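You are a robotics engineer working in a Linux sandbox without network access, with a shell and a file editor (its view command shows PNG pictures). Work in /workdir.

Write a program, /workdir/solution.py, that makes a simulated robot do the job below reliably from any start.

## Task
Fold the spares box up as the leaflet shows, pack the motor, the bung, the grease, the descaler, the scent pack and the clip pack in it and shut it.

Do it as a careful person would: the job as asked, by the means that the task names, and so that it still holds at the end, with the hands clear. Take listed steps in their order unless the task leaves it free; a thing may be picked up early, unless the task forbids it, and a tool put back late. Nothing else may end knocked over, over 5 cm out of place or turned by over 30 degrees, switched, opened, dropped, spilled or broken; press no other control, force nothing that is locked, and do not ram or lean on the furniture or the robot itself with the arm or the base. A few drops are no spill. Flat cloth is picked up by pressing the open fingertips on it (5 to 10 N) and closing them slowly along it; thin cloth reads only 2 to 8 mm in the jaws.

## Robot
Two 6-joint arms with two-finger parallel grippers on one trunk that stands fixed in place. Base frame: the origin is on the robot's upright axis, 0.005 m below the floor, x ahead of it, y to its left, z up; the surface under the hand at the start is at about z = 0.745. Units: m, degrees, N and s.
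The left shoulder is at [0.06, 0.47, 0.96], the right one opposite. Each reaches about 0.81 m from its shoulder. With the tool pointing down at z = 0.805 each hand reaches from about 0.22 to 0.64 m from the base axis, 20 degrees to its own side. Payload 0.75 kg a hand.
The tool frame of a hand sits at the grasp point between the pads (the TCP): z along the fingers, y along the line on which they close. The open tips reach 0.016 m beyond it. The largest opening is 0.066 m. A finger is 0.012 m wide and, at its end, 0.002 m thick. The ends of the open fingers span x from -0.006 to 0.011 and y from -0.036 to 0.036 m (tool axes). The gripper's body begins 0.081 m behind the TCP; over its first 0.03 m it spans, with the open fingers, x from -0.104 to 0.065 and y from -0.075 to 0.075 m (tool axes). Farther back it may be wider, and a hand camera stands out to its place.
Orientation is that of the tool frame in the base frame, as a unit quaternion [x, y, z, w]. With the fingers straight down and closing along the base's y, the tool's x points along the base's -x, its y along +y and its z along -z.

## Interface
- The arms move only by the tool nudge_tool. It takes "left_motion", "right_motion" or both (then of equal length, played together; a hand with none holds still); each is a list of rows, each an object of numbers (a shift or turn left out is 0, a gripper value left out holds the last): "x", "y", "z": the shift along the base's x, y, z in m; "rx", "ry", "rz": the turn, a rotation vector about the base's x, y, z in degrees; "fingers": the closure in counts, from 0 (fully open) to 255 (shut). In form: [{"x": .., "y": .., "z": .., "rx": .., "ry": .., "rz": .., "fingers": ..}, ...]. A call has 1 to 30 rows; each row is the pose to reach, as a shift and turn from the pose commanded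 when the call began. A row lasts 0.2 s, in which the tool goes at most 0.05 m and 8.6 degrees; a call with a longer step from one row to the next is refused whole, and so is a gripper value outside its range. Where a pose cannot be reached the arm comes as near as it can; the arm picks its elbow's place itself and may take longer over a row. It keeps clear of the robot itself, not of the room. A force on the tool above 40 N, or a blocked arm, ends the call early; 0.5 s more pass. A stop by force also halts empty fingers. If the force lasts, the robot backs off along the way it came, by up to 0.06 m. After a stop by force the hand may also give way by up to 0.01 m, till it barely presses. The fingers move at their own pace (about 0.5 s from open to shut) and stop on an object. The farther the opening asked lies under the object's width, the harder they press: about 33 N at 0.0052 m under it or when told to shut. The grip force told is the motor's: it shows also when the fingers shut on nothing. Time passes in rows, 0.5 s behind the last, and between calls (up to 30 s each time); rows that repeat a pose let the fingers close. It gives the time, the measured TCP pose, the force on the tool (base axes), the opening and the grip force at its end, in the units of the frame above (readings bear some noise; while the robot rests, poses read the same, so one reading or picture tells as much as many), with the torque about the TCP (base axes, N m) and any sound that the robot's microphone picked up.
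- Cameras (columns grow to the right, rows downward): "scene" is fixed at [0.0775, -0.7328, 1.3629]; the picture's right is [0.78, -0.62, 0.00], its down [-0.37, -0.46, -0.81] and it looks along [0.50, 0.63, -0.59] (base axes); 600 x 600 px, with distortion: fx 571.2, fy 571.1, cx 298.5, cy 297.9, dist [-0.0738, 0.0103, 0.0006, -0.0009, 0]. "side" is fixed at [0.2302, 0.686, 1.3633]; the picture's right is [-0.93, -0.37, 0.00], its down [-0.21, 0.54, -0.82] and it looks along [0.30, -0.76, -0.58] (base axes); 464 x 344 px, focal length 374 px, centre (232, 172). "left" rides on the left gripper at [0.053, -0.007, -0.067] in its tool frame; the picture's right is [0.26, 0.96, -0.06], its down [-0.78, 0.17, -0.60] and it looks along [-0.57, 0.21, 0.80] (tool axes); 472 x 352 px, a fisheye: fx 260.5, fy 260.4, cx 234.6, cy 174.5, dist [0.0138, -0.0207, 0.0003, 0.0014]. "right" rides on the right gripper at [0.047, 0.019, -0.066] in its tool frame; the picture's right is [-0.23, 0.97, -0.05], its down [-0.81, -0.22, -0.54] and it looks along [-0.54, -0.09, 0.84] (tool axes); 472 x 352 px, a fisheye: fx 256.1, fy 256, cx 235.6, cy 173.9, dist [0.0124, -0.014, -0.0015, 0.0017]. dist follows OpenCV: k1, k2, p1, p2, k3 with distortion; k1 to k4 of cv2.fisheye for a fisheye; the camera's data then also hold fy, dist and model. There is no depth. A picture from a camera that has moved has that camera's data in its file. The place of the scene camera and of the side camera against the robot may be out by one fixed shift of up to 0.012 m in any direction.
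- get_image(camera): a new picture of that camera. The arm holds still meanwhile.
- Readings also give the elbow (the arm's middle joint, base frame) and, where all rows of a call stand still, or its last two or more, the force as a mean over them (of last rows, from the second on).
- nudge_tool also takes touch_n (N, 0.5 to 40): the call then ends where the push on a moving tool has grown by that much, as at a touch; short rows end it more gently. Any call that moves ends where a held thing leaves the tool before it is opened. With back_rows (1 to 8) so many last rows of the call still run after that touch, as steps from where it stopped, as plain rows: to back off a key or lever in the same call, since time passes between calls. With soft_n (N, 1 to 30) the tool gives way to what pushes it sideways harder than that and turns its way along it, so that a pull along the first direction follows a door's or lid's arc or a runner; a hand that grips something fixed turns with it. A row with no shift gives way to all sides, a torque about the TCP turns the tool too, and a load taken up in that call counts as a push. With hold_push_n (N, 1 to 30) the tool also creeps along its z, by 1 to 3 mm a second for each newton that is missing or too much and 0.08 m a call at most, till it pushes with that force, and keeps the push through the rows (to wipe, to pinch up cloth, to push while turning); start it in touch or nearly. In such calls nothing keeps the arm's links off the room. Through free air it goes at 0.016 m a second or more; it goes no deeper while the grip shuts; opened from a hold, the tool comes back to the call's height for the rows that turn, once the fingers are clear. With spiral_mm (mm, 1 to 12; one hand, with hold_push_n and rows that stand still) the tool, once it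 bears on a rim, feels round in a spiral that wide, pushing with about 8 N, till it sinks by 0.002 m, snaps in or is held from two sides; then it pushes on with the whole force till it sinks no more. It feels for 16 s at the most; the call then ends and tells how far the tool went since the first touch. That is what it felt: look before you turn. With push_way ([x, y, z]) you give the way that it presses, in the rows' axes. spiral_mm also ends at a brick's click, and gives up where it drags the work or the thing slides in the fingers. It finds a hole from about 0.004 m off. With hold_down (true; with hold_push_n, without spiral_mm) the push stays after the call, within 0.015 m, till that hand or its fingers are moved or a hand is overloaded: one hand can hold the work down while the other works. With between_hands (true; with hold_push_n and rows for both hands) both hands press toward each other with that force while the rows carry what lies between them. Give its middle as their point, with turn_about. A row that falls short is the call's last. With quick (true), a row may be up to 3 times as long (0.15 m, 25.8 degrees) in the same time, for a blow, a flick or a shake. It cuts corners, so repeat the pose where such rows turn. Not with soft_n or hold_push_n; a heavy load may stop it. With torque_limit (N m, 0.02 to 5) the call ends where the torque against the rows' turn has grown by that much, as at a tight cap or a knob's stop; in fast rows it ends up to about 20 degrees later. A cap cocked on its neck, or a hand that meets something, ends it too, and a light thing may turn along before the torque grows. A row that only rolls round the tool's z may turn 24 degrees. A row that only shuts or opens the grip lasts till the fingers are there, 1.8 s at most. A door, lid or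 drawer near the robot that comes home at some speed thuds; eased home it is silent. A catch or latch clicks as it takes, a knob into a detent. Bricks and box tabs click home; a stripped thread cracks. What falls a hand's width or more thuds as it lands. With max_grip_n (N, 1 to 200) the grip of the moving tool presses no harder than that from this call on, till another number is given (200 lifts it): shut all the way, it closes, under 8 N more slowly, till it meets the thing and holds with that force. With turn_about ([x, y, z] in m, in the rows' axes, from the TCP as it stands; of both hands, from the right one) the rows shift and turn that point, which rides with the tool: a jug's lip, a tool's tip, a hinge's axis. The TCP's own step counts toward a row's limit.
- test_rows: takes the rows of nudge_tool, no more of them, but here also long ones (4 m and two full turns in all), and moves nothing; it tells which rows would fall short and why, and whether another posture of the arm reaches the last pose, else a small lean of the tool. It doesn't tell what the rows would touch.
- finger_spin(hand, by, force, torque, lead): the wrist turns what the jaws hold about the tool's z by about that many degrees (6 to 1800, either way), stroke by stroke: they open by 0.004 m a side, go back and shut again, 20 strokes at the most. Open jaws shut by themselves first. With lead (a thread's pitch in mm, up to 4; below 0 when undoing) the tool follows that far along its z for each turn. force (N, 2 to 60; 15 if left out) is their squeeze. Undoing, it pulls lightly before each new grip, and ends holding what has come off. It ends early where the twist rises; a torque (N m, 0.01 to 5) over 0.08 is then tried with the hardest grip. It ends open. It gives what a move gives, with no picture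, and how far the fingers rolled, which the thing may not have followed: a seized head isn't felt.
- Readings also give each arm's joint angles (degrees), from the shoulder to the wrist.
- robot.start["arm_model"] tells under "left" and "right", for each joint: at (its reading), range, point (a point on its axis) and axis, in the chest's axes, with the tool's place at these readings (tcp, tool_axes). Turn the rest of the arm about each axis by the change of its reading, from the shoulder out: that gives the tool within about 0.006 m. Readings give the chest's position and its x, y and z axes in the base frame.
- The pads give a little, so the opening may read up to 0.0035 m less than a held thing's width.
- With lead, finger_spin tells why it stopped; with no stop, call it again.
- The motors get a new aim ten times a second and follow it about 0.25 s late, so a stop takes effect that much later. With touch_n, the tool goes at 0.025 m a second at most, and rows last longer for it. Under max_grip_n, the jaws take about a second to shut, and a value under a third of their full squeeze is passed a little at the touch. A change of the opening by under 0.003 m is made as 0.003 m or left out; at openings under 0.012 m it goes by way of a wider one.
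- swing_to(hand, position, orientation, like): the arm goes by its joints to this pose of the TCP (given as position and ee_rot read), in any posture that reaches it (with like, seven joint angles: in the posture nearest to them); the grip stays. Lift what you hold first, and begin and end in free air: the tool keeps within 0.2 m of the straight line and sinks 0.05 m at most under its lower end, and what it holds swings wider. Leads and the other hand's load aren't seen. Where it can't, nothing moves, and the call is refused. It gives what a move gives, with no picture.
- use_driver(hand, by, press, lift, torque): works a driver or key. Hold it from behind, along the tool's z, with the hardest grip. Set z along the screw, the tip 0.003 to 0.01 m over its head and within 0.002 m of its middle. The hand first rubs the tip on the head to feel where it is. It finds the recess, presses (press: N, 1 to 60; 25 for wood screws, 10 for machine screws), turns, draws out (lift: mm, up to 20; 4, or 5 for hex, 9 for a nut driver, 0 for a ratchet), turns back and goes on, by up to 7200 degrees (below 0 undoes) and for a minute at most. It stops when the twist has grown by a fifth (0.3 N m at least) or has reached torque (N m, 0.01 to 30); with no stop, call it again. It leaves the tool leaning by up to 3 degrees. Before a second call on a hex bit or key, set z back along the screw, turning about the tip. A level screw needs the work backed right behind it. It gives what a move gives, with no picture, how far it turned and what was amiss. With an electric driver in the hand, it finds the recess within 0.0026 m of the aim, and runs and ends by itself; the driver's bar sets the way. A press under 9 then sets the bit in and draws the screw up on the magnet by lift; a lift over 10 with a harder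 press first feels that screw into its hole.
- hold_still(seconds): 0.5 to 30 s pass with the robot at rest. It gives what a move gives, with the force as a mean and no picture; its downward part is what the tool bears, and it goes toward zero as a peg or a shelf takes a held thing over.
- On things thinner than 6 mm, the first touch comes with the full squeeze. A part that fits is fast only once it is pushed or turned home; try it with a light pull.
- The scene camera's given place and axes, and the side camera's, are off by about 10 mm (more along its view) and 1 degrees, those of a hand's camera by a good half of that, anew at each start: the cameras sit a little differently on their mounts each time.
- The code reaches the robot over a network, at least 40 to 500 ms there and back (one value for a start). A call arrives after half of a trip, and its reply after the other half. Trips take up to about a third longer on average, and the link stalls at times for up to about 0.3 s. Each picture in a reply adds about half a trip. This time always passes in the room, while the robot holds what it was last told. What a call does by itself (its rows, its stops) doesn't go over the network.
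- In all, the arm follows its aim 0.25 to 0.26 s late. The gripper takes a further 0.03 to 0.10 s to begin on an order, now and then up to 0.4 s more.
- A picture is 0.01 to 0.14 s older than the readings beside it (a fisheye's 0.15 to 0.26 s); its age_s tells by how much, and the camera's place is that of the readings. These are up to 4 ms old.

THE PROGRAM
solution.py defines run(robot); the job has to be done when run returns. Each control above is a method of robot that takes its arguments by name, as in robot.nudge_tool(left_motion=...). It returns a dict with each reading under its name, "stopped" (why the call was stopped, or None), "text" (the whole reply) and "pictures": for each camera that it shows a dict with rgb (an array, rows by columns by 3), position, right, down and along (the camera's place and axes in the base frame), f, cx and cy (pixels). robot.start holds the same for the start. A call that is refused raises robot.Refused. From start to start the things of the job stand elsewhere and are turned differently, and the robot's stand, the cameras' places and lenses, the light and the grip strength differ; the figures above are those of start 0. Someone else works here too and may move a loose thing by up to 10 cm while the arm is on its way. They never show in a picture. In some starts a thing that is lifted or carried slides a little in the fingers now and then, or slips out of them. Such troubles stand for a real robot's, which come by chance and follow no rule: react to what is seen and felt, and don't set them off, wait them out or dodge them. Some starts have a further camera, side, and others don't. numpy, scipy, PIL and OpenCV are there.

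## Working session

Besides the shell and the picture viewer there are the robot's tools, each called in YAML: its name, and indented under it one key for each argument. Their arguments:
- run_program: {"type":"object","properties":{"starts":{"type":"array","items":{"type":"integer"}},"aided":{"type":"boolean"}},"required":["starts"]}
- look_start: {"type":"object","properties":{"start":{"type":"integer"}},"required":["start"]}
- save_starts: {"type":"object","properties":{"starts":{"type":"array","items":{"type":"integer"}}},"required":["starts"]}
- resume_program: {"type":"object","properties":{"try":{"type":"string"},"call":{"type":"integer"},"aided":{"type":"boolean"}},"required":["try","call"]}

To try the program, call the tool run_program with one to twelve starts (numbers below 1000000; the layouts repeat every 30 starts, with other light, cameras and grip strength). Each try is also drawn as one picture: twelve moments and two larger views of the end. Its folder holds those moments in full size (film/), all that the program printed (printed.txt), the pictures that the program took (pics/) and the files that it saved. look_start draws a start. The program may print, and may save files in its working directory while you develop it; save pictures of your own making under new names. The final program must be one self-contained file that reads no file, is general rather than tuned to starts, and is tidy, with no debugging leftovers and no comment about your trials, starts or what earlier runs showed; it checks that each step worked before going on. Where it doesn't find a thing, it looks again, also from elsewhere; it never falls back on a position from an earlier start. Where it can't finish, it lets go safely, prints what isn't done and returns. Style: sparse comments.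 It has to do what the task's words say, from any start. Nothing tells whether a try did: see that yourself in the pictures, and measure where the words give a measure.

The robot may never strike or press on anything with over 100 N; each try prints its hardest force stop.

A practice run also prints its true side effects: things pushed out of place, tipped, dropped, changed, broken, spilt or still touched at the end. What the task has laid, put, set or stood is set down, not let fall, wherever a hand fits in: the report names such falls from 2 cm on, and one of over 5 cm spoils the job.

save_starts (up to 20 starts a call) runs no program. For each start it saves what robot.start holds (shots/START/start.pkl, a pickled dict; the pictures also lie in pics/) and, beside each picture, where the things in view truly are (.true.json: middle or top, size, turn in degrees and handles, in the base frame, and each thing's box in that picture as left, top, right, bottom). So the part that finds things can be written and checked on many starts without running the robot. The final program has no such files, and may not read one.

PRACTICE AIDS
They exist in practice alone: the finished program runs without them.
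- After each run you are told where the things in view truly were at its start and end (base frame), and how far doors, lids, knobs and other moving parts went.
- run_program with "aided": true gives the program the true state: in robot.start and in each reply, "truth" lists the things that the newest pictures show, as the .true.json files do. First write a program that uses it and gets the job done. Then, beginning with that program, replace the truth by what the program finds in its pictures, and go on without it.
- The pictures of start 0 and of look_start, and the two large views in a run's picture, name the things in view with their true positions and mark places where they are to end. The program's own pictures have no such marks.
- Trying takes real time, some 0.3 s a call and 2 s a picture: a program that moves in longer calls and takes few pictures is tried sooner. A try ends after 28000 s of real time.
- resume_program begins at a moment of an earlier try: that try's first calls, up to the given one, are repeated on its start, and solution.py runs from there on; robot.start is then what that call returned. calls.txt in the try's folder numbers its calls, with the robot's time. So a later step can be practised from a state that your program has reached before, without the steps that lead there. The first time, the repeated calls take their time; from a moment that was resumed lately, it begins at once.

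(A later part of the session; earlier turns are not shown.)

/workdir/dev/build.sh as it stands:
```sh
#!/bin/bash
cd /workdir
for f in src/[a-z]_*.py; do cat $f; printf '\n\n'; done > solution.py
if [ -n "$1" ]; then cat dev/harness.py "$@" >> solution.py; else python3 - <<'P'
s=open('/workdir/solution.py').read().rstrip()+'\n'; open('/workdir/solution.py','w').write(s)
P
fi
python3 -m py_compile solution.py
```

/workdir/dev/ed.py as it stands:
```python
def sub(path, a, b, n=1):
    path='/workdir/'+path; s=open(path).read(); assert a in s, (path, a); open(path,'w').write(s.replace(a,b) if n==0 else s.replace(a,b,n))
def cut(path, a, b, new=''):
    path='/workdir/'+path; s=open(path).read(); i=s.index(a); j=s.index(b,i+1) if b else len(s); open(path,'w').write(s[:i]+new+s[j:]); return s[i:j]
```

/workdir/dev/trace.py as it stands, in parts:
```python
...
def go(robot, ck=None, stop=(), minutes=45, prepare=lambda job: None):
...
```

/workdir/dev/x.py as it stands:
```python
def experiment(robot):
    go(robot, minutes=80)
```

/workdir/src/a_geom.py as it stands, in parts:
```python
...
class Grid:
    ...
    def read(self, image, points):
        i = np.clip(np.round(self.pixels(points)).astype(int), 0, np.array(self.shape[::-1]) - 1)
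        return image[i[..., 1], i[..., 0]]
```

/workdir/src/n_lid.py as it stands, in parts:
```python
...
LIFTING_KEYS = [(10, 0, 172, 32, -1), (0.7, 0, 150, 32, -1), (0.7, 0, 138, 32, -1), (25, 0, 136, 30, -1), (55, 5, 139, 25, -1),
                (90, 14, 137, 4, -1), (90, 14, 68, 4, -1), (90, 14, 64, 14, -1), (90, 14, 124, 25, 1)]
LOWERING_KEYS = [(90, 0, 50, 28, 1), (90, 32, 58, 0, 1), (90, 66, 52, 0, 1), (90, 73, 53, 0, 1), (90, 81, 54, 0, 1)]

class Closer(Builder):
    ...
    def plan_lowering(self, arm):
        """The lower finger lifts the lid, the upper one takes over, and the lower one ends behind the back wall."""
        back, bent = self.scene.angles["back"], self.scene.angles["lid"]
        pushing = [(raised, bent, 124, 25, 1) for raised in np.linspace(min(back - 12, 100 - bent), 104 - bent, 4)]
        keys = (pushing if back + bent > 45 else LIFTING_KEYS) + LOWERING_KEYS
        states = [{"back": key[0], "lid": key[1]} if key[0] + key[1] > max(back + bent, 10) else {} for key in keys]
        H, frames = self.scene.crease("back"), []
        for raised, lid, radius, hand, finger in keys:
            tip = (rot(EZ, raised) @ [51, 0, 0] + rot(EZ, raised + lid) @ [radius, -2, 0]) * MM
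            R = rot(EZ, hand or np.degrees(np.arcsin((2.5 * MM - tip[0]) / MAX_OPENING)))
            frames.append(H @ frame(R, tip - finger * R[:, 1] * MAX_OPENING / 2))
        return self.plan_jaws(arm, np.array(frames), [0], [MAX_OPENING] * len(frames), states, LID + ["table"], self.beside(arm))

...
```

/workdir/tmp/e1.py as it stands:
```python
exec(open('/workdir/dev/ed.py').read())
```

resume_program:
  try: "073_start96"
  call: 632

```text
start 96: the program ran to its end; ended at 2642 s after 216 calls; force stops 5, the hardest at 43 N; side effects: none; picture: runs/081_start96/film.png
truly, at the start (base frame, m): spares box middle [0.436, -0.074, 0.741], turned -16.0 degrees; motor middle [0.591, 0.278, 0.754], turned -99.0 degrees; spares box inside top [0.437, -0.072, 0.742], turned -16.0 degrees; bung middle [0.345, 0.268, 0.75], turned -150.0 degrees; grease middle [0.329, -0.358, 0.751], turned 41.0 degrees; descaler middle [0.372, 0.404, 0.751], turned -113.0 degrees; scent pack middle [0.627, -0.24, 0.752], turned 36.0 degrees; clip pack middle [0.424, -0.437, 0.748], turned -45.0 degrees; spares box inner wall middle [0.392, -0.233, 0.741], turned to -0.0 degrees (shut 90.0, open 0.0); spares box wall top middle [0.4, -0.205, 0.741], turned to -0.0 degrees (shut 90.0, open 0.0); spares box front wall middle [0.407, -0.177, 0.741], turned to -0.0 degrees (shut 90.0, open 0.0); spares box left front ear middle [0.295, -0.146, 0.741], turned to -0.0 degrees (shut 90.0, open 0.0); spares box left back ear middle [0.352, 0.06, 0.741], turned to 0.0 degrees (shut 90.0, open 0.0); spares box left lid wing middle [0.391, 0.159, 0.741], turned to 0.0 degrees (shut 90.0, open 0.0); spares box right front ear middle [0.52, -0.209, 0.741],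 turned to -0.0 degrees (shut 90.0, open 0.0); spares box left side middle [0.323, -0.042, 0.741], turned to 0.0 degrees (shut 90.0, open 0.0)
truly, at the end (base frame, m): spares box middle [0.436, -0.006, 0.741], turned -9.0 degrees; motor middle [0.435, 0.018, 0.757], turned -174.0 degrees; spares box inside top [0.437, -0.005, 0.742], turned -9.0 degrees; bung middle [0.492, -0.005, 0.753], turned 7.0 degrees; grease middle [0.369, 0.006, 0.754], turned 155.0 degrees; descaler middle [0.424, -0.044, 0.754], turned -99.0 degrees; scent pack middle [0.476, -0.054, 0.755], turned 81.0 degrees; clip pack middle [0.369, -0.044, 0.751], turned -99.0 degrees; spares box left lid wing middle [0.37, 0.152, 0.837], turned to 85.5 degrees (shut 90.0, open 0.0); spares box lid flap middle [0.463, 0.175, 0.912], turned to 61.6 degrees (shut 90.0, open 0.0); spares box lid middle [0.46, 0.155, 0.826], turned to 46.3 degrees (shut 90.0, open 0.0); spares box left back ear middle [0.385, 0.079, 0.767], turned to 91.8 degrees (shut 90.0, open 0.0); spares box left side middle [0.345, 0.007, 0.766], turned to 89.1 degrees (shut 90.0, open 0.0); spares box right lid wing middle [0.544, 0.126, 0.837], turned to 89.5 degrees (shut 90.0, open 0.0); spares box back wall middle [0.452, 0.098, 0.749], turned to 18.2 degrees (shut 90.0, open 0.0); spares box right back ear middle [0.51, 0.061, 0.767], turned to 91.9 degrees (shut 90.0, open 0.0)
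truly, parts that move: spares box inner wall turns from 90 (shut) to 0 (open) degrees: -0 at the start, -0 to 90.9 on the way, 90.9 at the end; spares box wall top turns from 90 (shut) to 0 (open) degrees: -0 at the start, -0 to 88.8 on the way, 88.3 at the end; spares box front wall turns from 90 (shut) to 0 (open) degrees: -0 at the start, -0 to 90.5 on the way, 89.4 at the end; spares box left front ear turns from 90 (shut) to 0 (open) degrees: -0 at the start, -0 to 89.6 on the way, 89.6 at the end; spares box left back ear turns from 90 (shut) to 0 (open) degrees: 0 at the start, 0 to 120.3 on the way, 91.8 at the end; spares box left lid wing turns from 90 (shut) to 0 (open) degrees: 0 at the start, 0 to 89.8 on the way, 85.5 at the end; spares box right front ear turns from 90 (shut) to 0 (open) degrees: -0 at the start, -0 to 89.6 on the way, 89.6 at the end; spares box left side turns from 90 (shut) to 0 (open) degrees: 0 at the start, 0 to 90.3 on the way, 89.1 at the end
glance {'back': 52, 'lid': 56, 'flap': 33}
#632 shut_lid  L-0.4 [407 4 3] front=88 rim=90 inner=91 back=53 lid=52 flap=34 S-=91 FE-=89 BE-=92 W-=91 S+=88 FE+=89 BE+=91 W+=92
#659 turn_panel flap 135 L-3.1 [408 4 3] back=26 lid=43 flap=52
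#673 turn_panel flap 135 L-1.1 f0.81 [408 3 3] back=19 flap=63
While shutting the lid: the lid does not go down
#683 shut_lid  L-0.3 f0.86 !! the lid does not go down !! [408 3 3] back=70 lid=30
glance {'back': 34, 'lid': 33, 'flap': 75}
#691 recover  [430 -2 -6] back=20 lid=49
#703 drag_box  L-0.3 f0.83 [403 1 -0] flap=60
While shutting the lid: stopped in row 13 (left hand): the force on the tool passed its limit at 43 N (the rea
#716 shut_lid  L-0.3 f0.84 !! stopped in row 13 (left hand): the force on the tool passed its limit at 43 !! [403 1 -0] back=70 lid=30
glance {'back': 70, 'lid': 30, 'flap': 60}
#723 recover  f0.64 [434 -13 -9] back=16 lid=51
#732 drag_box  L-0.3 f0.80 [400 -0 -0]
While shutting the lid: stopped in row 13 (left hand): the force on the tool passed its limit at 40 N (the rea
#745 shut_lid  L-0.3 f0.84 !! stopped in row 13 (left hand): the force on the tool passed its limit at 40 !! [400 -0 -0] back=70 lid=30
glance {'back': 31, 'lid': 34, 'flap': 75}
#752 recover  f0.86 [430 -12 -8] back=19 lid=47
#761 drag_box  L-0.3 f0.80 [400 -1 0]
While shutting the lid: stopped in row 13 (left hand): the force on the tool passed its limit at 43 N (the rea
#774 shut_lid  L-0.3 f0.84 !! stopped in row 13 (left hand): the force on the tool passed its limit at 43 !! [400 -1 0] back=70 lid=30
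glance {'back': 31, 'lid': 33, 'flap': 76}
#781 recover  f0.87 [431 -9 -8] back=18 lid=47
#790 drag_box  L-0.3 f0.79 [400 -1 0]
While shutting the lid: stopped in row 12 (left hand): the force on the tool passed its limit at 43 N (the rea
#803 shut_lid  L-0.3 f0.84 !! stopped in row 12 (left hand): the force on the tool passed its limit at 43 !! [400 -1 0] back=70 lid=30
glance {'back': 31, 'lid': 33, 'flap': 76}
#810 recover  [432 -9 -9] back=18 lid=47
#819 drag_box  L-0.3 f0.80 [401 1 1]
While shutting the lid: stopped in row 13 (left hand): the force on the tool passed its limit at 40 N (the rea
#832 shut_lid  L-0.3 f0.84 !! stopped in row 13 (left hand): the force on the tool passed its limit at 40 !! [401 1 1] back=70 lid=30
glance {'back': 31, 'lid': 33, 'flap': 77}
#839 recover  f0.87 [433 -5 -8] back=18 lid=47 W-=87
halt at 848
end call 848 sim 2641.1
real time 856
```

```bash
cd /workdir && python3 - <<'E'
exec(open('dev/ed.py').read())
sub('src/n_lid.py','''(90, 14, 124, 25, 1)]
LOWERING_KEYS = [(90, 0, 50, 28, 1), (90, 32,''','''(90, 14, 124, 25, 1), (90, 0, 50, 28, 1)]
LOWERING_KEYS = [(90, 32,''')
sub('src/n_lid.py','''        pushing = [(raised, bent, 124, 25, 1) for raised in np.linspace(min(back - 12, 100 - bent), 104 - bent, 4)]
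        keys = (pushing if back + bent > 45 else LIFTING_KEYS) + LOWERING_KEYS
''','''        keys = LIFTING_KEYS + LOWERING_KEYS
        if back + bent > 45:
            behind = min(back - 12, 100 - bent)
            radius = (88 - 51 * np.sin(np.radians(behind))) / np.sin(np.radians(behind + bent))
            keys = [(behind, bent, radius, 25, 1), (90, 15, 38, 25, 1)] + LOWERING_KEYS
''')
E
cat > dev/x2.py <<'E'
def experiment(robot):
    go(robot, ck='081_start96/ck_683.pkl', minutes=9)
E
dev/build.sh dev/trace.py dev/x2.py
```

```text
(no output)
```

resume_program:
  try: "081_start96"
  call: 683

```text
start 96: the program ran to its end; ended at 2056 s after 29 calls; force stops 0; side effects: none; picture: runs/082_start96/film.png
truly, at the start (base frame, m): spares box middle [0.436, -0.074, 0.741], turned -16.0 degrees; motor middle [0.591, 0.278, 0.754], turned -99.0 degrees; spares box inside top [0.437, -0.072, 0.742], turned -16.0 degrees; bung middle [0.345, 0.268, 0.75], turned -150.0 degrees; grease middle [0.329, -0.358, 0.751], turned 41.0 degrees; descaler middle [0.372, 0.404, 0.751], turned -113.0 degrees; scent pack middle [0.627, -0.24, 0.752], turned 36.0 degrees; clip pack middle [0.424, -0.437, 0.748], turned -45.0 degrees; spares box inner wall middle [0.392, -0.233, 0.741], turned to -0.0 degrees (shut 90.0, open 0.0); spares box wall top middle [0.4, -0.205, 0.741], turned to -0.0 degrees (shut 90.0, open 0.0); spares box front wall middle [0.407, -0.177, 0.741], turned to -0.0 degrees (shut 90.0, open 0.0); spares box left front ear middle [0.295, -0.146, 0.741], turned to -0.0 degrees (shut 90.0, open 0.0); spares box left back ear middle [0.352, 0.06, 0.741], turned to 0.0 degrees (shut 90.0, open 0.0); spares box left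 lid wing middle [0.391, 0.159, 0.741], turned to 0.0 degrees (shut 90.0, open 0.0); spares box right front ear middle [0.52, -0.209, 0.741], turned to -0.0 degrees (shut 90.0, open 0.0); spares box left side middle [0.323, -0.042, 0.741], turned to 0.0 degrees (shut 90.0, open 0.0)
truly, at the end (base frame, m): spares box middle [0.415, -0.002, 0.741], turned 2.0 degrees; motor middle [0.414, 0.044, 0.757], turned -163.0 degrees; grease middle [0.36, 0.031, 0.754], turned 179.0 degrees; descaler middle [0.415, -0.023, 0.754], turned -90.0 degrees; scent pack middle [0.47, -0.028, 0.755], turned 90.0 degrees; clip pack middle [0.364, -0.036, 0.751], turned -90.0 degrees; spares box wall top middle [0.417, -0.081, 0.792], turned to 88.7 degrees (shut 90.0, open 0.0); spares box back wall middle [0.412, 0.081, 0.766], turned to 87.6 degrees (shut 90.0, open 0.0); spares box front wall middle [0.417, -0.084, 0.766], turned to 89.4 degrees (shut 90.0, open 0.0); spares box inner wall middle [0.417, -0.077, 0.767], turned to 90.5 degrees (shut 90.0, open 0.0); spares box lid flap middle [0.417, -0.072, 0.766], turned to 85.8 degrees (shut 90.0, open 0.0); spares box lid middle [0.415, 0.005, 0.79], turned to 94.0 degrees (shut 90.0, open 0.0); spares box left side middle [0.323, -0.005, 0.766], turned to 89.6 degrees (shut 90.0, open 0.0); spares box left lid wing middle [0.327, 0.0, 0.77], turned to 88.6 degrees (shut 90.0, open 0.0); spares box right lid wing middle [0.502, 0.005, 0.77], turned to 89.6 degrees (shut 90.0, open 0.0); spares box right side middle [0.506, 0.0, 0.766], turned to 89.6 degrees (shut 90.0, open 0.0)
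truly, parts that move: spares box inner wall turns from 90 (shut) to 0 (open) degrees: -0 at the start, -0 to 90.5 on the way, 90.5 at the end; spares box wall top turns from 90 (shut) to 0 (open) degrees: -0 at the start, -0 to 88.8 on the way, 88.7 at the end; spares box front wall turns from 90 (shut) to 0 (open) degrees: -0 at the start, -0 to 90.5 on the way, 89.4 at the end; spares box left front ear turns from 90 (shut) to 0 (open) degrees: -0 at the start, -0 to 89.6 on the way, 89.6 at the end; spares box left back ear turns from 90 (shut) to 0 (open) degrees: 0 at the start, 0 to 98.2 on the way, 89.4 at the end; spares box left lid wing turns from 90 (shut) to 0 (open) degrees: 0 at the start, 0 to 89.8 on the way, 88.6 at the end; spares box right front ear turns from 90 (shut) to 0 (open) degrees: -0 at the start, -0 to 89.6 on the way, 89.6 at the end; spares box left side turns from 90 (shut) to 0 (open) degrees: 0 at the start, 0 to 89.6 on the way, 89.6 at the end
#683 shut_lid  L-0.3 f0.85 [411 2 2] front=86 rim=90 inner=91 back=91 lid=90 flap=53 S-=91 FE-=91 BE-=91 W-=78 S+=91 FE+=92 BE+=90 W+=64
DONE
end call 712 sim 2055.8
real time 113
```

```bash
cd /workdir && cp -r src src_old7 && dev/build.sh dev/trace.py dev/x.py
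```

```text
(no output)
```

run_program:
  starts: [97,98,99,100,101,102,103,104]

```text
start 97: the program ran to its end; ended at 1861 s after 665 calls; force stops 0; side effects: none; picture: runs/083_start97/film.png
truly, at the start (base frame, m): spares box middle [0.439, 0.125, 0.738], turned -160.0 degrees; motor middle [0.368, -0.148, 0.753], turned -162.0 degrees; spares box inside top [0.439, 0.124, 0.74], turned -160.0 degrees; bung middle [0.561, 0.365, 0.748], turned 156.0 degrees; grease middle [0.292, 0.389, 0.748], turned -93.0 degrees; descaler middle [0.625, -0.366, 0.747], turned -46.0 degrees; scent pack middle [0.382, -0.267, 0.749], turned -18.0 degrees; clip pack middle [0.537, 0.473, 0.745], turned 51.0 degrees; spares box inner wall middle [0.383, 0.28, 0.738], turned to -0.0 degrees (shut 90.0, open 0.0); spares box wall top middle [0.393, 0.253, 0.738], turned to -0.0 degrees (shut 90.0, open 0.0); spares box front wall middle [0.402, 0.226, 0.738], turned to -0.0 degrees (shut 90.0, open 0.0); spares box left front ear middle [0.512, 0.266, 0.738], turned to -0.0 degrees (shut 90.0, open 0.0); spares box right front ear middle [0.292, 0.187, 0.738], turned to -0.0 degrees (shut 90.0, open 0.0); spares box right lid wing middle [0.41, -0.111, 0.738], turned to 0.0 degrees (shut 90.0, open 0.0); spares box right back ear middle [0.365, -0.015, 0.738], turned to 0.0 degrees (shut 90.0, open 0.0); spares box left side middle [0.549, 0.165, 0.738], turned to 0.0 degrees (shut 90.0, open 0.0)
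truly, at the end (base frame, m): spares box middle [0.409, -0.005, 0.738], turned 177.0 degrees; motor middle [0.404, -0.051, 0.756], turned 97.0 degrees; spares box inside top [0.409, -0.007, 0.74], turned 177.0 degrees; bung middle [0.355, -0.044, 0.751], turned 138.0 degrees; grease middle [0.461, -0.046, 0.751], turned 25.0 degrees; descaler middle [0.408, 0.015, 0.75], turned 89.0 degrees; scent pack middle [0.355, 0.025, 0.752], turned -92.0 degrees; clip pack middle [0.458, 0.03, 0.748], turned 88.0 degrees; spares box wall top middle [0.413, 0.073, 0.789], turned to 87.6 degrees (shut 90.0, open 0.0); spares box right front ear middle [0.351, 0.076, 0.764], turned to 89.6 degrees (shut 90.0, open 0.0); spares box back wall middle [0.405, -0.088, 0.764], turned to 87.4 degrees (shut 90.0, open 0.0); spares box right back ear middle [0.343, -0.081, 0.764], turned to 89.9 degrees (shut 90.0, open 0.0); spares box front wall middle [0.413, 0.076, 0.764], turned to 89.4 degrees (shut 90.0, open 0.0); spares box lid flap middle [0.413, 0.065, 0.772], turned to 88.5 degrees (shut 90.0, open 0.0); spares box inner wall middle [0.413, 0.069, 0.764], turned to 91.6 degrees (shut 90.0, open 0.0); spares box left back ear middle [0.469, -0.087, 0.764], turned to 89.9 degrees (shut 90.0, open 0.0)
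truly, parts that move: spares box inner wall turns from 90 (shut) to 0 (open) degrees: -0 at the start, -0 to 107.8 on the way, 91.6 at the end; spares box wall top turns from 90 (shut) to 0 (open) degrees: -0 at the start, -0 to 97.1 on the way, 87.6 at the end; spares box front wall turns from 90 (shut) to 0 (open) degrees: -0 at the start, -2.5 to 90.6 on the way, 89.4 at the end; spares box left front ear turns from 90 (shut) to 0 (open) degrees: -0 at the start, -14 to 153.6 on the way, 89.6 at the end; spares box right front ear turns from 90 (shut) to 0 (open) degrees: -0 at the start, -27.7 to 153.8 on the way, 89.6 at the end; spares box right lid wing turns from 90 (shut) to 0 (open) degrees: 0 at the start, 0 to 158.2 on the way, 90.1 at the end; spares box right back ear turns from 90 (shut) to 0 (open) degrees: 0 at the start, -27.7 to 163.9 on the way, 89.9 at the end; spares box left side turns from 90 (shut) to 0 (open) degrees: 0 at the start, 0 to 140.4 on the way, 89.4 at the end
DONE
end call 665 sim 1860.8
real time 1984

start 98: the program ran to its end; ended at 1769 s after 629 calls; force stops 0; side effects: none; picture: runs/083_start98/film.png
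truly, at the start (base frame, m): spares box middle [0.452, -0.018, 0.749], turned -17.0 degrees; motor middle [0.302, -0.352, 0.764], turned -159.0 degrees; spares box inside top [0.452, -0.016, 0.751], turned -17.0 degrees; bung middle [0.329, 0.436, 0.759], turned -87.0 degrees; grease middle [0.3, -0.278, 0.759], turned 116.0 degrees; descaler middle [0.45, 0.458, 0.758], turned 178.0 degrees; scent pack middle [0.403, -0.283, 0.762], turned -82.0 degrees; clip pack middle [0.476, 0.348, 0.757], turned 161.0 degrees; spares box left lid wing middle [0.412, 0.217, 0.749], turned to 0.0 degrees (shut 90.0, open 0.0); spares box left back ear middle [0.371, 0.119, 0.749], turned to 0.0 degrees (shut 90.0, open 0.0); spares box lid middle [0.513, 0.183, 0.749], turned to 0.0 degrees (shut 90.0, open 0.0); spares box back wall middle [0.483, 0.085, 0.749], turned to -0.0 degrees (shut 90.0, open 0.0); spares box lid flap middle [0.541, 0.276, 0.749], turned to 0.0 degrees (shut 90.0, open 0.0); spares box left side middle [0.34, 0.016, 0.749], turned to 0.0 degrees (shut 90.0, open 0.0); spares box left front ear middle [0.309, -0.086, 0.749], turned to -0.0 degrees (shut 90.0, open 0.0); spares box right lid wing middle [0.616, 0.155, 0.749], turned to 0.0 degrees (shut 90.0, open 0.0)
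truly, at the end (base frame, m): spares box middle [0.4, 0.011, 0.749], turned 1.0 degrees; motor middle [0.401, 0.054, 0.767], turned 129.0 degrees; spares box inside top [0.4, 0.013, 0.751], turned 1.0 degrees; bung middle [0.454, 0.052, 0.762], turned 49.0 degrees; grease middle [0.345, 0.041, 0.762], turned 117.0 degrees; descaler middle [0.404, -0.008, 0.761], turned -89.0 degrees; scent pack middle [0.455, -0.018, 0.765], turned 90.0 degrees; clip pack middle [0.354, -0.022, 0.76], turned -89.0 degrees; spares box back wall middle [0.398, 0.094, 0.775], turned to 87.5 degrees (shut 90.0, open 0.0); spares box left back ear middle [0.335, 0.088, 0.775], turned to 90.0 degrees (shut 90.0, open 0.0); spares box wall top middle [0.402, -0.067, 0.801], turned to 86.8 degrees (shut 90.0, open 0.0); spares box right back ear middle [0.462, 0.091, 0.775], turned to 90.2 degrees (shut 90.0, open 0.0); spares box left front ear middle [0.34, -0.068, 0.775], turned to 89.6 degrees (shut 90.0, open 0.0); spares box front wall middle [0.402, -0.07, 0.775], turned to 89.4 degrees (shut 90.0, open 0.0); spares box inner wall middle [0.402, -0.063, 0.776], turned to 92.4 degrees (shut 90.0, open 0.0); spares box lid flap middle [0.402, -0.059, 0.781], turned to 87.7 degrees (shut 90.0, open 0.0)
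truly, parts that move: spares box left lid wing turns from 90 (shut) to 0 (open) degrees: 0 at the start, 0 to 154 on the way, 87.9 at the end; spares box left back ear turns from 90 (shut) to 0 (open) degrees: 0 at the start, -27.4 to 164.3 on the way, 90 at the end; spares box lid turns from 90 (shut) to 0 (open) degrees: 0 at the start, -2.3 to 92.1 on the way, 91.9 at the end; spares box back wall turns from 90 (shut) to 0 (open) degrees: -0 at the start, -0.4 to 90.5 on the way, 87.5 at the end; spares box lid flap turns from 90 (shut) to 0 (open) degrees: 0 at the start, 0 to 135 on the way, 87.7 at the end; spares box left side turns from 90 (shut) to 0 (open) degrees: 0 at the start, 0 to 146.2 on the way, 89.5 at the end; spares box left front ear turns from 90 (shut) to 0 (open) degrees: -0 at the start, -27.4 to 153.8 on the way, 89.6 at the end; spares box right lid wing turns from 90 (shut) to 0 (open) degrees: 0 at the start, -0.2 to 161.5 on the way, 91.9 at the end
DONE
end call 629 sim 1769.2
real time 1865

start 99: the program ran to its end; ended at 1972 s after 701 calls; force stops 0; side effects: none; picture: runs/083_start99/film.png
truly, at the start (base frame, m): spares box middle [0.418, 0.032, 0.743], turned 30.0 degrees; motor middle [0.4, -0.255, 0.756], turned -109.0 degrees; spares box inside top [0.417, 0.033, 0.744], turned 30.0 degrees; bung middle [0.418, 0.423, 0.752], turned -152.0 degrees; grease middle [0.54, 0.238, 0.752], turned -14.0 degrees; descaler middle [0.611, 0.451, 0.753], turned -144.0 degrees; scent pack middle [0.362, -0.318, 0.754], turned -29.0 degrees; clip pack middle [0.643, -0.133, 0.749], turned 63.0 degrees; spares box left front ear middle [0.37, -0.12, 0.743], turned to -0.0 degrees (shut 90.0, open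 0.0); spares box back wall middle [0.365, 0.125, 0.743], turned to -0.0 degrees (shut 90.0, open 0.0); spares box lid middle [0.314, 0.213, 0.743], turned to -0.0 degrees (shut 90.0, open 0.0); spares box left side middle [0.316, -0.027, 0.743], turned to 0.0 degrees (shut 90.0, open 0.0); spares box left lid wing middle [0.22, 0.163, 0.743], turned to 0.0 degrees (shut 90.0, open 0.0); spares box left back ear middle [0.263, 0.066, 0.743], turned to 0.0 degrees (shut 90.0, open 0.0); spares box right lid wing middle [0.405, 0.269, 0.743], turned to 0.0 degrees (shut 90.0, open 0.0); spares box front wall middle [0.472, -0.062, 0.743], turned to -0.0 degrees (shut 90.0, open 0.0)
truly, at the end (base frame, m): spares box middle [0.397, 0.009, 0.743], turned 5.0 degrees; motor middle [0.394, 0.051, 0.759], turned -150.0 degrees; spares box inside top [0.397, 0.011, 0.744], turned 5.0 degrees; bung middle [0.446, 0.051, 0.755], turned 47.0 degrees; grease middle [0.34, 0.038, 0.755], turned -16.0 degrees; descaler middle [0.4, -0.005, 0.756], turned 94.0 degrees; scent pack middle [0.454, -0.02, 0.757], turned -86.0 degrees; clip pack middle [0.35, -0.022, 0.752], turned 94.0 degrees; spares box back wall middle [0.39, 0.092, 0.768], turned to 87.5 degrees (shut 90.0, open 0.0); spares box left back ear middle [0.328, 0.082, 0.768], turned to 90.1 degrees (shut 90.0, open 0.0); spares box wall top middle [0.404, -0.069, 0.794], turned to 86.4 degrees (shut 90.0, open 0.0); spares box right back ear middle [0.454, 0.092, 0.768], turned to 90.2 degrees (shut 90.0, open 0.0); spares box left front ear middle [0.341, -0.074, 0.768], turned to 89.6 degrees (shut 90.0, open 0.0); spares box front wall middle [0.404, -0.072, 0.768], turned to 89.4 degrees (shut 90.0, open 0.0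); spares box lid flap middle [0.403, -0.061, 0.775], turned to 88.1 degrees (shut 90.0, open 0.0); spares box inner wall middle [0.403, -0.065, 0.769], turned to 92.8 degrees (shut 90.0, open 0.0)
truly, parts that move: spares box left front ear turns from 90 (shut) to 0 (open) degrees: -0 at the start, -18.5 to 154.5 on the way, 89.6 at the end; spares box back wall turns from 90 (shut) to 0 (open) degrees: -0 at the start, -0 to 90.6 on the way, 87.5 at the end; spares box lid turns from 90 (shut) to 0 (open) degrees: -0 at the start, -2.3 to 91.5 on the way, 91.4 at the end; spares box left side turns from 90 (shut) to 0 (open) degrees: 0 at the start, 0 to 142.7 on the way, 89.5 at the end; spares box left lid wing turns from 90 (shut) to 0 (open) degrees: 0 at the start, 0 to 156.5 on the way, 89.3 at the end; spares box left back ear turns from 90 (shut) to 0 (open) degrees: 0 at the start, -17.9 to 164.2 on the way, 90.1 at the end; spares box right lid wing turns from 90 (shut) to 0 (open) degrees: 0 at the start, 0 to 159.7 on the way, 91.9 at the end; spares box front wall turns from 90 (shut) to 0 (open) degrees: -0 at the start, -2.2 to 90.6 on the way, 89.4 at the end
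DONE
end call 701 sim 1972.3
real time 2049

start 100: the program ran to its end; ended at 1812 s after 642 calls; force stops 0; side effects: none; picture: runs/083_start100/film.png
truly, at the start (base frame, m): spares box middle [0.438, 0.023, 0.749], turned 5.0 degrees; motor middle [0.434, 0.399, 0.761], turned 7.0 degrees; spares box inside top [0.438, 0.025, 0.75], turned 5.0 degrees; bung middle [0.593, 0.334, 0.758], turned -61.0 degrees; grease middle [0.73, -0.281, 0.759], turned -81.0 degrees; descaler middle [0.444, -0.445, 0.758], turned 59.0 degrees; scent pack middle [0.425, 0.501, 0.759], turned 87.0 degrees; clip pack middle [0.371, -0.322, 0.756], turned -46.0 degrees; spares box lid middle [0.42, 0.232, 0.749], turned to 0.0 degrees (shut 90.0, open 0.0); spares box left lid wing middle [0.313, 0.226, 0.749], turned to 0.0 degrees (shut 90.0, open 0.0); spares box back wall middle [0.428, 0.13, 0.749], turned to -0.0 degrees (shut 90.0, open 0.0); spares box left back ear middle [0.312, 0.12, 0.749], turned to 0.0 degrees (shut 90.0, open 0.0); spares box lid flap middle [0.411, 0.329, 0.749], turned to 0.0 degrees (shut 90.0, open 0.0); spares box right lid wing middle [0.526, 0.244, 0.749], turned to 0.0 degrees (shut 90.0, open 0.0); spares box right back ear middle [0.545, 0.14, 0.749], turned to 0.0 degrees (shut 90.0, open 0.0); spares box left side middle [0.321, 0.013, 0.749], turned to 0.0 degrees (shut 90.0, open 0.0)
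truly, at the end (base frame, m): spares box middle [0.408, 0.004, 0.749], turned 2.0 degrees; motor middle [0.405, 0.049, 0.764], turned 170.0 degrees; bung middle [0.462, 0.042, 0.761], turned 44.0 degrees; grease middle [0.352, 0.025, 0.762], turned -34.0 degrees; descaler middle [0.41, -0.022, 0.761], turned 93.0 degrees; scent pack middle [0.457, -0.026, 0.762], turned 92.0 degrees; clip pack middle [0.36, -0.03, 0.759], turned -87.0 degrees; spares box wall top middle [0.41, -0.074, 0.8], turned to 89.1 degrees (shut 90.0, open 0.0); spares box left front ear middle [0.348, -0.076, 0.775], turned to 89.6 degrees (shut 90.0, open 0.0); spares box back wall middle [0.406, 0.087, 0.774], turned to 87.6 degrees (shut 90.0, open 0.0); spares box left back ear middle [0.343, 0.081, 0.775], turned to 89.5 degrees (shut 90.0, open 0.0); spares box front wall middle [0.41, -0.078, 0.774], turned to 89.4 degrees (shut 90.0, open 0.0); spares box inner wall middle [0.41, -0.071, 0.775], turned to 90.1 degrees (shut 90.0, open 0.0); spares box lid flap middle [0.41, -0.066, 0.776], turned to 86.4 degrees (shut 90.0, open 0.0); spares box right front ear middle [0.472, -0.073, 0.775], turned to 89.6 degrees (shut 90.0, open 0.0); spares box lid middle [0.408, 0.011, 0.799], turned to 93.3 degrees (shut 90.0, open 0.0)
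truly, parts that move: spares box lid turns from 90 (shut) to 0 (open) degrees: 0 at the start, -2.4 to 93.4 on the way, 93.3 at the end; spares box left lid wing turns from 90 (shut) to 0 (open) degrees: 0 at the start, -0.4 to 158.4 on the way, 89.5 at the end; spares box back wall turns from 90 (shut) to 0 (open) degrees: -0 at the start, -0.1 to 90.5 on the way, 87.6 at the end; spares box left back ear turns from 90 (shut) to 0 (open) degrees: 0 at the start, -26.3 to 164 on the way, 89.5 at the end; spares box lid flap turns from 90 (shut) to 0 (open) degrees: 0 at the start, 0 to 133.5 on the way, 86.4 at the end; spares box right lid wing turns from 90 (shut) to 0 (open) degrees: 0 at the start, -1 to 161.4 on the way, 91.5 at the end; spares box right back ear turns from 90 (shut) to 0 (open) degrees: 0 at the start, -17.7 to 164.4 on the way, 89.4 at the end; spares box left side turns from 90 (shut) to 0 (open) degrees: 0 at the start, 0 to 145.8 on the way, 89.5 at the end
While packing the grease: stopped in row 4 (right hand): the held thing left the tool; the commanded pose is n
DONE
end call 642 sim 1811.9
real time 1959

start 101: the program ran to its end; ended at 2080 s after 700 calls; force stops 0; side effects: none; picture: runs/083_start101/film.png
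truly, at the start (base frame, m): spares box middle [0.45, 0.072, 0.732], turned -29.0 degrees; motor middle [0.271, -0.252, 0.745], turned 78.0 degrees; spares box inside top [0.451, 0.073, 0.733], turned -29.0 degrees; bung middle [0.67, 0.401, 0.741], turned -159.0 degrees; grease middle [0.531, -0.258, 0.742], turned 2.0 degrees; descaler middle [0.526, 0.452, 0.742], turned -75.0 degrees; scent pack middle [0.31, -0.363, 0.743], turned 109.0 degrees; clip pack middle [0.4, 0.356, 0.74], turned -57.0 degrees; spares box inner wall middle [0.371, -0.073, 0.732], turned to -0.0 degrees (shut 90.0, open 0.0); spares box wall top middle [0.385, -0.048, 0.732], turned to -0.0 degrees (shut 90.0, open 0.0); spares box front wall middle [0.398, -0.022, 0.732], turned to -0.0 degrees (shut 90.0, open 0.0); spares box left back ear middle [0.399, 0.222, 0.732], turned to 0.0 degrees (shut 90.0, open 0.0); spares box left front ear middle [0.296, 0.034, 0.732], turned to -0.0 degrees (shut 90.0, open 0.0); spares box left side middle [0.348, 0.128, 0.732], turned to 0.0 degrees (shut 90.0, open 0.0); spares box right front ear middle [0.501, -0.079, 0.732], turned to -0.0 degrees (shut 90.0, open 0.0); spares box left lid wing middle [0.46, 0.309, 0.732], turned to 0.0 degrees (shut 90.0, open 0.0)
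truly, at the end (base frame, m): spares box middle [0.404, 0.012, 0.732], turned 1.0 degrees; motor middle [0.403, 0.056, 0.748], turned -8.0 degrees; spares box inside top [0.404, 0.014, 0.733], turned 1.0 degrees; bung middle [0.456, 0.05, 0.744], turned -172.0 degrees; grease middle [0.352, 0.034, 0.745], turned -23.0 degrees; descaler middle [0.408, -0.012, 0.745], turned -91.0 degrees; scent pack middle [0.459, -0.016, 0.746], turned -89.0 degrees; clip pack middle [0.356, -0.024, 0.743], turned -89.0 degrees; spares box back wall middle [0.402, 0.095, 0.758], turned to 87.5 degrees (shut 90.0, open 0.0); spares box left back ear middle [0.339, 0.089, 0.758], turned to 89.7 degrees (shut 90.0, open 0.0); spares box wall top middle [0.405, -0.067, 0.783], turned to 91.0 degrees (shut 90.0, open 0.0); spares box right back ear middle [0.466, 0.091, 0.758], turned to 89.8 degrees (shut 90.0, open 0.0); spares box left front ear middle [0.342, -0.067, 0.758], turned to 89.6 degrees (shut 90.0, open 0.0); spares box front wall middle [0.405, -0.07, 0.758], turned to 89.4 degrees (shut 90.0, open 0.0); spares box lid flap middle [0.405, -0.058, 0.764], turned to 87.9 degrees (shut 90.0, open 0.0); spares box inner wall middle [0.405, -0.063, 0.758], turned to 88.2 degrees (shut 90.0, open 0.0)
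truly, parts that move: spares box inner wall turns from 90 (shut) to 0 (open) degrees: -0 at the start, -0 to 108.9 on the way, 88.2 at the end; spares box wall top turns from 90 (shut) to 0 (open) degrees: -0 at the start, -0 to 93.7 on the way, 91 at the end; spares box front wall turns from 90 (shut) to 0 (open) degrees: -0 at the start, -2.2 to 90.5 on the way, 89.4 at the end; spares box left back ear turns from 90 (shut) to 0 (open) degrees: 0 at the start, -27.9 to 164.3 on the way, 89.7 at the end; spares box left front ear turns from 90 (shut) to 0 (open) degrees: -0 at the start, -27.9 to 153.7 on the way, 89.6 at the end; spares box left side turns from 90 (shut) to 0 (open) degrees: 0 at the start, 0 to 146.8 on the way, 89.5 at the end; spares box right front ear turns from 90 (shut) to 0 (open) degrees: -0 at the start, -14.1 to 153.8 on the way, 89.6 at the end; spares box left lid wing turns from 90 (shut) to 0 (open) degrees: 0 at the start, -0.4 to 154.2 on the way, 88.1 at the end
While making room: stopped in row 4 (right hand): the held thing left the tool; the commanded pose is now the 
DONE
end call 700 sim 2080.3
real time 2207

start 102: the program ran to its end; ended at 1985 s after 754 calls; force stops 0; side effects: none; picture: runs/083_start102/film.png
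truly, at the start (base frame, m): spares box middle [0.384, 0.04, 0.751], turned 50.0 degrees; motor middle [0.53, -0.308, 0.763], turned 166.0 degrees; spares box inside top [0.382, 0.042, 0.752], turned 50.0 degrees; bung middle [0.263, 0.486, 0.76], turned -56.0 degrees; grease middle [0.303, 0.359, 0.76], turned -151.0 degrees; descaler middle [0.521, -0.195, 0.76], turned 168.0 degrees; scent pack middle [0.325, 0.484, 0.761], turned -68.0 degrees; clip pack middle [0.409, -0.255, 0.758], turned 7.0 degrees; spares box left side middle [0.308, -0.05, 0.751], turned to 0.0 degrees (shut 90.0, open 0.0); spares box left front ear middle [0.391, -0.118, 0.751], turned to -0.0 degrees (shut 90.0, open 0.0); spares box front wall middle [0.466, -0.028, 0.751], turned to -0.0 degrees (shut 90.0, open 0.0); spares box wall top middle [0.488, -0.047, 0.751], turned to -0.0 degrees (shut 90.0, open 0.0); spares box left back ear middle [0.227, 0.019, 0.751], turned to 0.0 degrees (shut 90.0, open 0.0); spares box back wall middle [0.301, 0.109, 0.751], turned to -0.0 degrees (shut 90.0, open 0.0); spares box right back ear middle [0.376, 0.199, 0.751], turned to 0.0 degrees (shut 90.0, open 0.0); spares box inner wall middle [0.51, -0.065, 0.751], turned to -0.0 degrees (shut 90.0, open 0.0)
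truly, at the end (base frame, m): spares box middle [0.41, 0.005, 0.751], turned 2.0 degrees; motor middle [0.406, 0.047, 0.766], turned -41.0 degrees; spares box inside top [0.409, 0.007, 0.752], turned 2.0 degrees; bung middle [0.463, 0.043, 0.763], turned 156.0 degrees; grease middle [0.352, 0.035, 0.763], turned -170.0 degrees; descaler middle [0.416, -0.02, 0.763], turned -85.0 degrees; scent pack middle [0.46, -0.027, 0.764], turned 92.0 degrees; clip pack middle [0.362, -0.033, 0.761], turned 92.0 degrees; spares box wall top middle [0.413, -0.073, 0.802], turned to 85.2 degrees (shut 90.0, open 0.0); spares box back wall middle [0.406, 0.088, 0.776], turned to 87.5 degrees (shut 90.0, open 0.0); spares box left back ear middle [0.343, 0.081, 0.776], turned to 89.4 degrees (shut 90.0, open 0.0); spares box left front ear middle [0.35, -0.076, 0.776], turned to 89.6 degrees (shut 90.0, open 0.0); spares box front wall middle [0.413, -0.076, 0.776], turned to 89.5 degrees (shut 90.0, open 0.0); spares box inner wall middle [0.412, -0.069, 0.777], turned to 94.0 degrees (shut 90.0, open 0.0); spares box lid flap middle [0.412, -0.065, 0.782], turned to 87.6 degrees (shut 90.0, open 0.0); spares box right back ear middle [0.47, 0.086, 0.776], turned to 89.4 degrees (shut 90.0, open 0.0)
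truly, parts that move: spares box left side turns from 90 (shut) to 0 (open) degrees: 0 at the start, 0 to 145.9 on the way, 89.5 at the end; spares box left front ear turns from 90 (shut) to 0 (open) degrees: -0 at the start, -26.6 to 154 on the way, 89.6 at the end; spares box front wall turns from 90 (shut) to 0 (open) degrees: -0 at the start, -2.7 to 90.6 on the way, 89.5 at the end; spares box wall top turns from 90 (shut) to 0 (open) degrees: -0 at the start, -0 to 97.7 on the way, 85.2 at the end; spares box left back ear turns from 90 (shut) to 0 (open) degrees: 0 at the start, -26.5 to 164.7 on the way, 89.4 at the end; spares box back wall turns from 90 (shut) to 0 (open) degrees: -0 at the start, -0.1 to 90.5 on the way, 87.5 at the end; spares box right back ear turns from 90 (shut) to 0 (open) degrees: 0 at the start, -11.5 to 164.4 on the way, 89.4 at the end; spares box inner wall turns from 90 (shut) to 0 (open) degrees: -0 at the start, -0 to 108.7 on the way, 94 at the end
While making room: the descaler is not where it was
DONE
end call 754 sim 1985.5
real time 2116

start 103: the program ran to its end; ended at 1998 s after 654 calls; force stops 0; side effects: none; picture: runs/083_start103/film.png
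truly, at the start (base frame, m): spares box middle [0.449, 0.057, 0.739], turned -17.0 degrees; motor middle [0.377, 0.382, 0.752], turned 106.0 degrees; spares box inside top [0.45, 0.058, 0.74], turned -17.0 degrees; bung middle [0.668, -0.252, 0.748], turned 44.0 degrees; grease middle [0.276, 0.447, 0.749], turned -178.0 degrees; descaler middle [0.381, 0.464, 0.748], turned 27.0 degrees; scent pack middle [0.427, -0.332, 0.751], turned -32.0 degrees; clip pack middle [0.655, -0.312, 0.747], turned -9.0 degrees; spares box left back ear middle [0.369, 0.193, 0.739], turned to 0.0 degrees (shut 90.0, open 0.0); spares box left lid wing middle [0.41, 0.291, 0.739], turned to 0.0 degrees (shut 90.0, open 0.0); spares box left side middle [0.337, 0.092, 0.739], turned to 0.0 degrees (shut 90.0, open 0.0); spares box left front ear middle [0.305, -0.011, 0.739], turned to -0.0 degrees (shut 90.0, open 0.0); spares box back wall middle [0.481, 0.159, 0.739], turned to -0.0 degrees (shut 90.0, open 0.0); spares box lid middle [0.511, 0.256, 0.739], turned to 0.0 degrees (shut 90.0, open 0.0); spares box wall top middle [0.409, -0.073, 0.739], turned to -0.0 degrees (shut 90.0, open 0.0); spares box inner wall middle [0.4, -0.1, 0.739], turned to -0.0 degrees (shut 90.0, open 0.0)
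truly, at the end (base frame, m): spares box middle [0.548, 0.039, 0.739], turned -170.0 degrees; motor middle [0.49, -0.009, 0.755], turned 37.0 degrees; spares box inside top [0.548, 0.037, 0.74], turned -170.0 degrees; bung middle [0.475, 0.043, 0.751], turned -116.0 degrees; grease middle [0.517, 0.024, 0.752], turned -100.0 degrees; descaler middle [0.542, 0.079, 0.751], turned -73.0 degrees; scent pack middle [0.505, 0.072, 0.754], turned 107.0 degrees; clip pack middle [0.583, 0.089, 0.75], turned 106.0 degrees; spares box right lid wing middle [0.483, -0.082, 0.856], turned to 92.0 degrees (shut 90.0, open 0.0); spares box lid flap middle [0.569, -0.075, 0.936], turned to 68.6 degrees (shut 90.0, open 0.0); spares box right front ear middle [0.472, 0.105, 0.765], turned to 89.6 degrees (shut 90.0, open 0.0); spares box wall top middle [0.534, 0.116, 0.791], turned to 81.0 degrees (shut 90.0, open 0.0); spares box lid middle [0.571, -0.086, 0.85], turned to 40.7 degrees (shut 90.0, open 0.0); spares box front wall middle [0.533, 0.119, 0.765], turned to 89.5 degrees (shut 90.0, open 0.0); spares box inner wall middle [0.534, 0.112, 0.766], turned to 98.1 degrees (shut 90.0, open 0.0); spares box left front ear middle [0.595, 0.127, 0.765], turned to 89.6 degrees (shut 90.0, open 0.0)
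truly, parts that move: spares box left back ear turns from 90 (shut) to 0 (open) degrees: 0 at the start, -30.1 to 164.5 on the way, 91.7 at the end; spares box left lid wing turns from 90 (shut) to 0 (open) degrees: 0 at the start, -0.2 to 162.6 on the way, 94.4 at the end; spares box left side turns from 90 (shut) to 0 (open) degrees: 0 at the start, 0 to 147.6 on the way, 88.7 at the end; spares box left front ear turns from 90 (shut) to 0 (open) degrees: -0 at the start, -30.3 to 154.6 on the way, 89.6 at the end; spares box back wall turns from 90 (shut) to 0 (open) degrees: -0 at the start, -0.3 to 90.5 on the way, 43.3 at the end; spares box lid turns from 90 (shut) to 0 (open) degrees: 0 at the start, -2.2 to 84.8 on the way, 40.7 at the end; spares box wall top turns from 90 (shut) to 0 (open) degrees: -0 at the start, -0 to 97.4 on the way, 81 at the end; spares box inner wall turns from 90 (shut) to 0 (open) degrees: -0 at the start, -0 to 108.3 on the way, 98.1 at the end
While shutting the lid: the box was not made out
While shutting the lid: the box was not made out
While shutting the lid: the box was not made out
While shutting the lid: the box was not made out
NOT DONE
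end call 654 sim 1998.4
real time 2300

start 104: the program ran to its end; ended at 1695 s after 617 calls; force stops 0; side effects: none; picture: runs/083_start104/film.png
truly, at the start (base frame, m): spares box middle [0.401, -0.017, 0.736], turned -6.0 degrees; motor middle [0.439, -0.236, 0.75], turned -29.0 degrees; spares box inside top [0.401, -0.015, 0.737], turned -6.0 degrees; bung middle [0.459, 0.408, 0.745], turned -113.0 degrees; grease middle [0.351, -0.279, 0.745], turned 91.0 degrees; descaler middle [0.306, 0.408, 0.745], turned 24.0 degrees; scent pack middle [0.583, -0.282, 0.747], turned 133.0 degrees; clip pack middle [0.627, 0.394, 0.743], turned -153.0 degrees; spares box left front ear middle [0.273, -0.112, 0.736], turned to 0.0 degrees (shut 90.0, open 0.0); spares box front wall middle [0.39, -0.123, 0.736], turned to 0.0 degrees (shut 90.0, open 0.0); spares box wall top middle [0.387, -0.152, 0.736], turned to -0.0 degrees (shut 90.0, open 0.0); spares box inner wall middle [0.384, -0.18, 0.736], turned to -0.0 degrees (shut 90.0, open 0.0); spares box left side middle [0.284, -0.005, 0.736], turned to 0.0 degrees (shut 90.0, open 0.0); spares box left lid wing middle [0.316, 0.206, 0.736], turned to 0.0 degrees (shut 90.0, open 0.0); spares box lid middle [0.422, 0.192, 0.736], turned to 0.0 degrees (shut 90.0, open 0.0); spares box right front ear middle [0.506, -0.135, 0.736], turned to 0.0 degrees (shut 90.0, open 0.0)
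truly, at the end (base frame, m): spares box middle [0.396, -0.001, 0.736], turned 1.0 degrees; motor middle [0.396, 0.041, 0.753], turned 171.0 degrees; spares box inside top [0.396, 0.001, 0.737], turned 1.0 degrees; bung middle [0.451, 0.038, 0.748], turned 24.0 degrees; grease middle [0.341, 0.02, 0.748], turned -164.0 degrees; descaler middle [0.402, -0.021, 0.748], turned 91.0 degrees; scent pack middle [0.446, -0.035, 0.75], turned -90.0 degrees; clip pack middle [0.348, -0.039, 0.746], turned 92.0 degrees; spares box wall top middle [0.396, -0.079, 0.787], turned to 81.8 degrees (shut 90.0, open 0.0); spares box back wall middle [0.395, 0.082, 0.762], turned to 87.5 degrees (shut 90.0, open 0.0); spares box left front ear middle [0.334, -0.08, 0.762], turned to 89.6 degrees (shut 90.0, open 0.0); spares box left back ear middle [0.332, 0.077, 0.762], turned to 89.4 degrees (shut 90.0, open 0.0); spares box front wall middle [0.396, -0.083, 0.762], turned to 89.5 degrees (shut 90.0, open 0.0); spares box inner wall middle [0.396, -0.076, 0.763], turned to 97.3 degrees (shut 90.0, open 0.0); spares box lid flap middle [0.396, -0.071, 0.767], turned to 87.5 degrees (shut 90.0, open 0.0); spares box right back ear middle [0.458, 0.078, 0.762], turned to 89.4 degrees (shut 90.0, open 0.0)
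truly, parts that move: spares box left front ear turns from 90 (shut) to 0 (open) degrees: 0 at the start, -25.8 to 152.7 on the way, 89.6 at the end; spares box front wall turns from 90 (shut) to 0 (open) degrees: 0 at the start, -2.1 to 90.6 on the way, 89.5 at the end; spares box wall top turns from 90 (shut) to 0 (open) degrees: -0 at the start, -0 to 97.3 on the way, 81.8 at the end; spares box inner wall turns from 90 (shut) to 0 (open) degrees: -0 at the start, -0 to 105.2 on the way, 97.3 at the end; spares box left side turns from 90 (shut) to 0 (open) degrees: 0 at the start, 0 to 145.3 on the way, 89.4 at the end; spares box left lid wing turns from 90 (shut) to 0 (open) degrees: 0 at the start, 0 to 156.4 on the way, 88.8 at the end; spares box lid turns from 90 (shut) to 0 (open) degrees: 0 at the start, -1.6 to 92.2 on the way, 92.2 at the end; spares box right front ear turns from 90 (shut) to 0 (open) degrees: 0 at the start, -16.1 to 155.3 on the way, 89.6 at the end
DONE
end call 617 sim 1694.5
real time 1770
```

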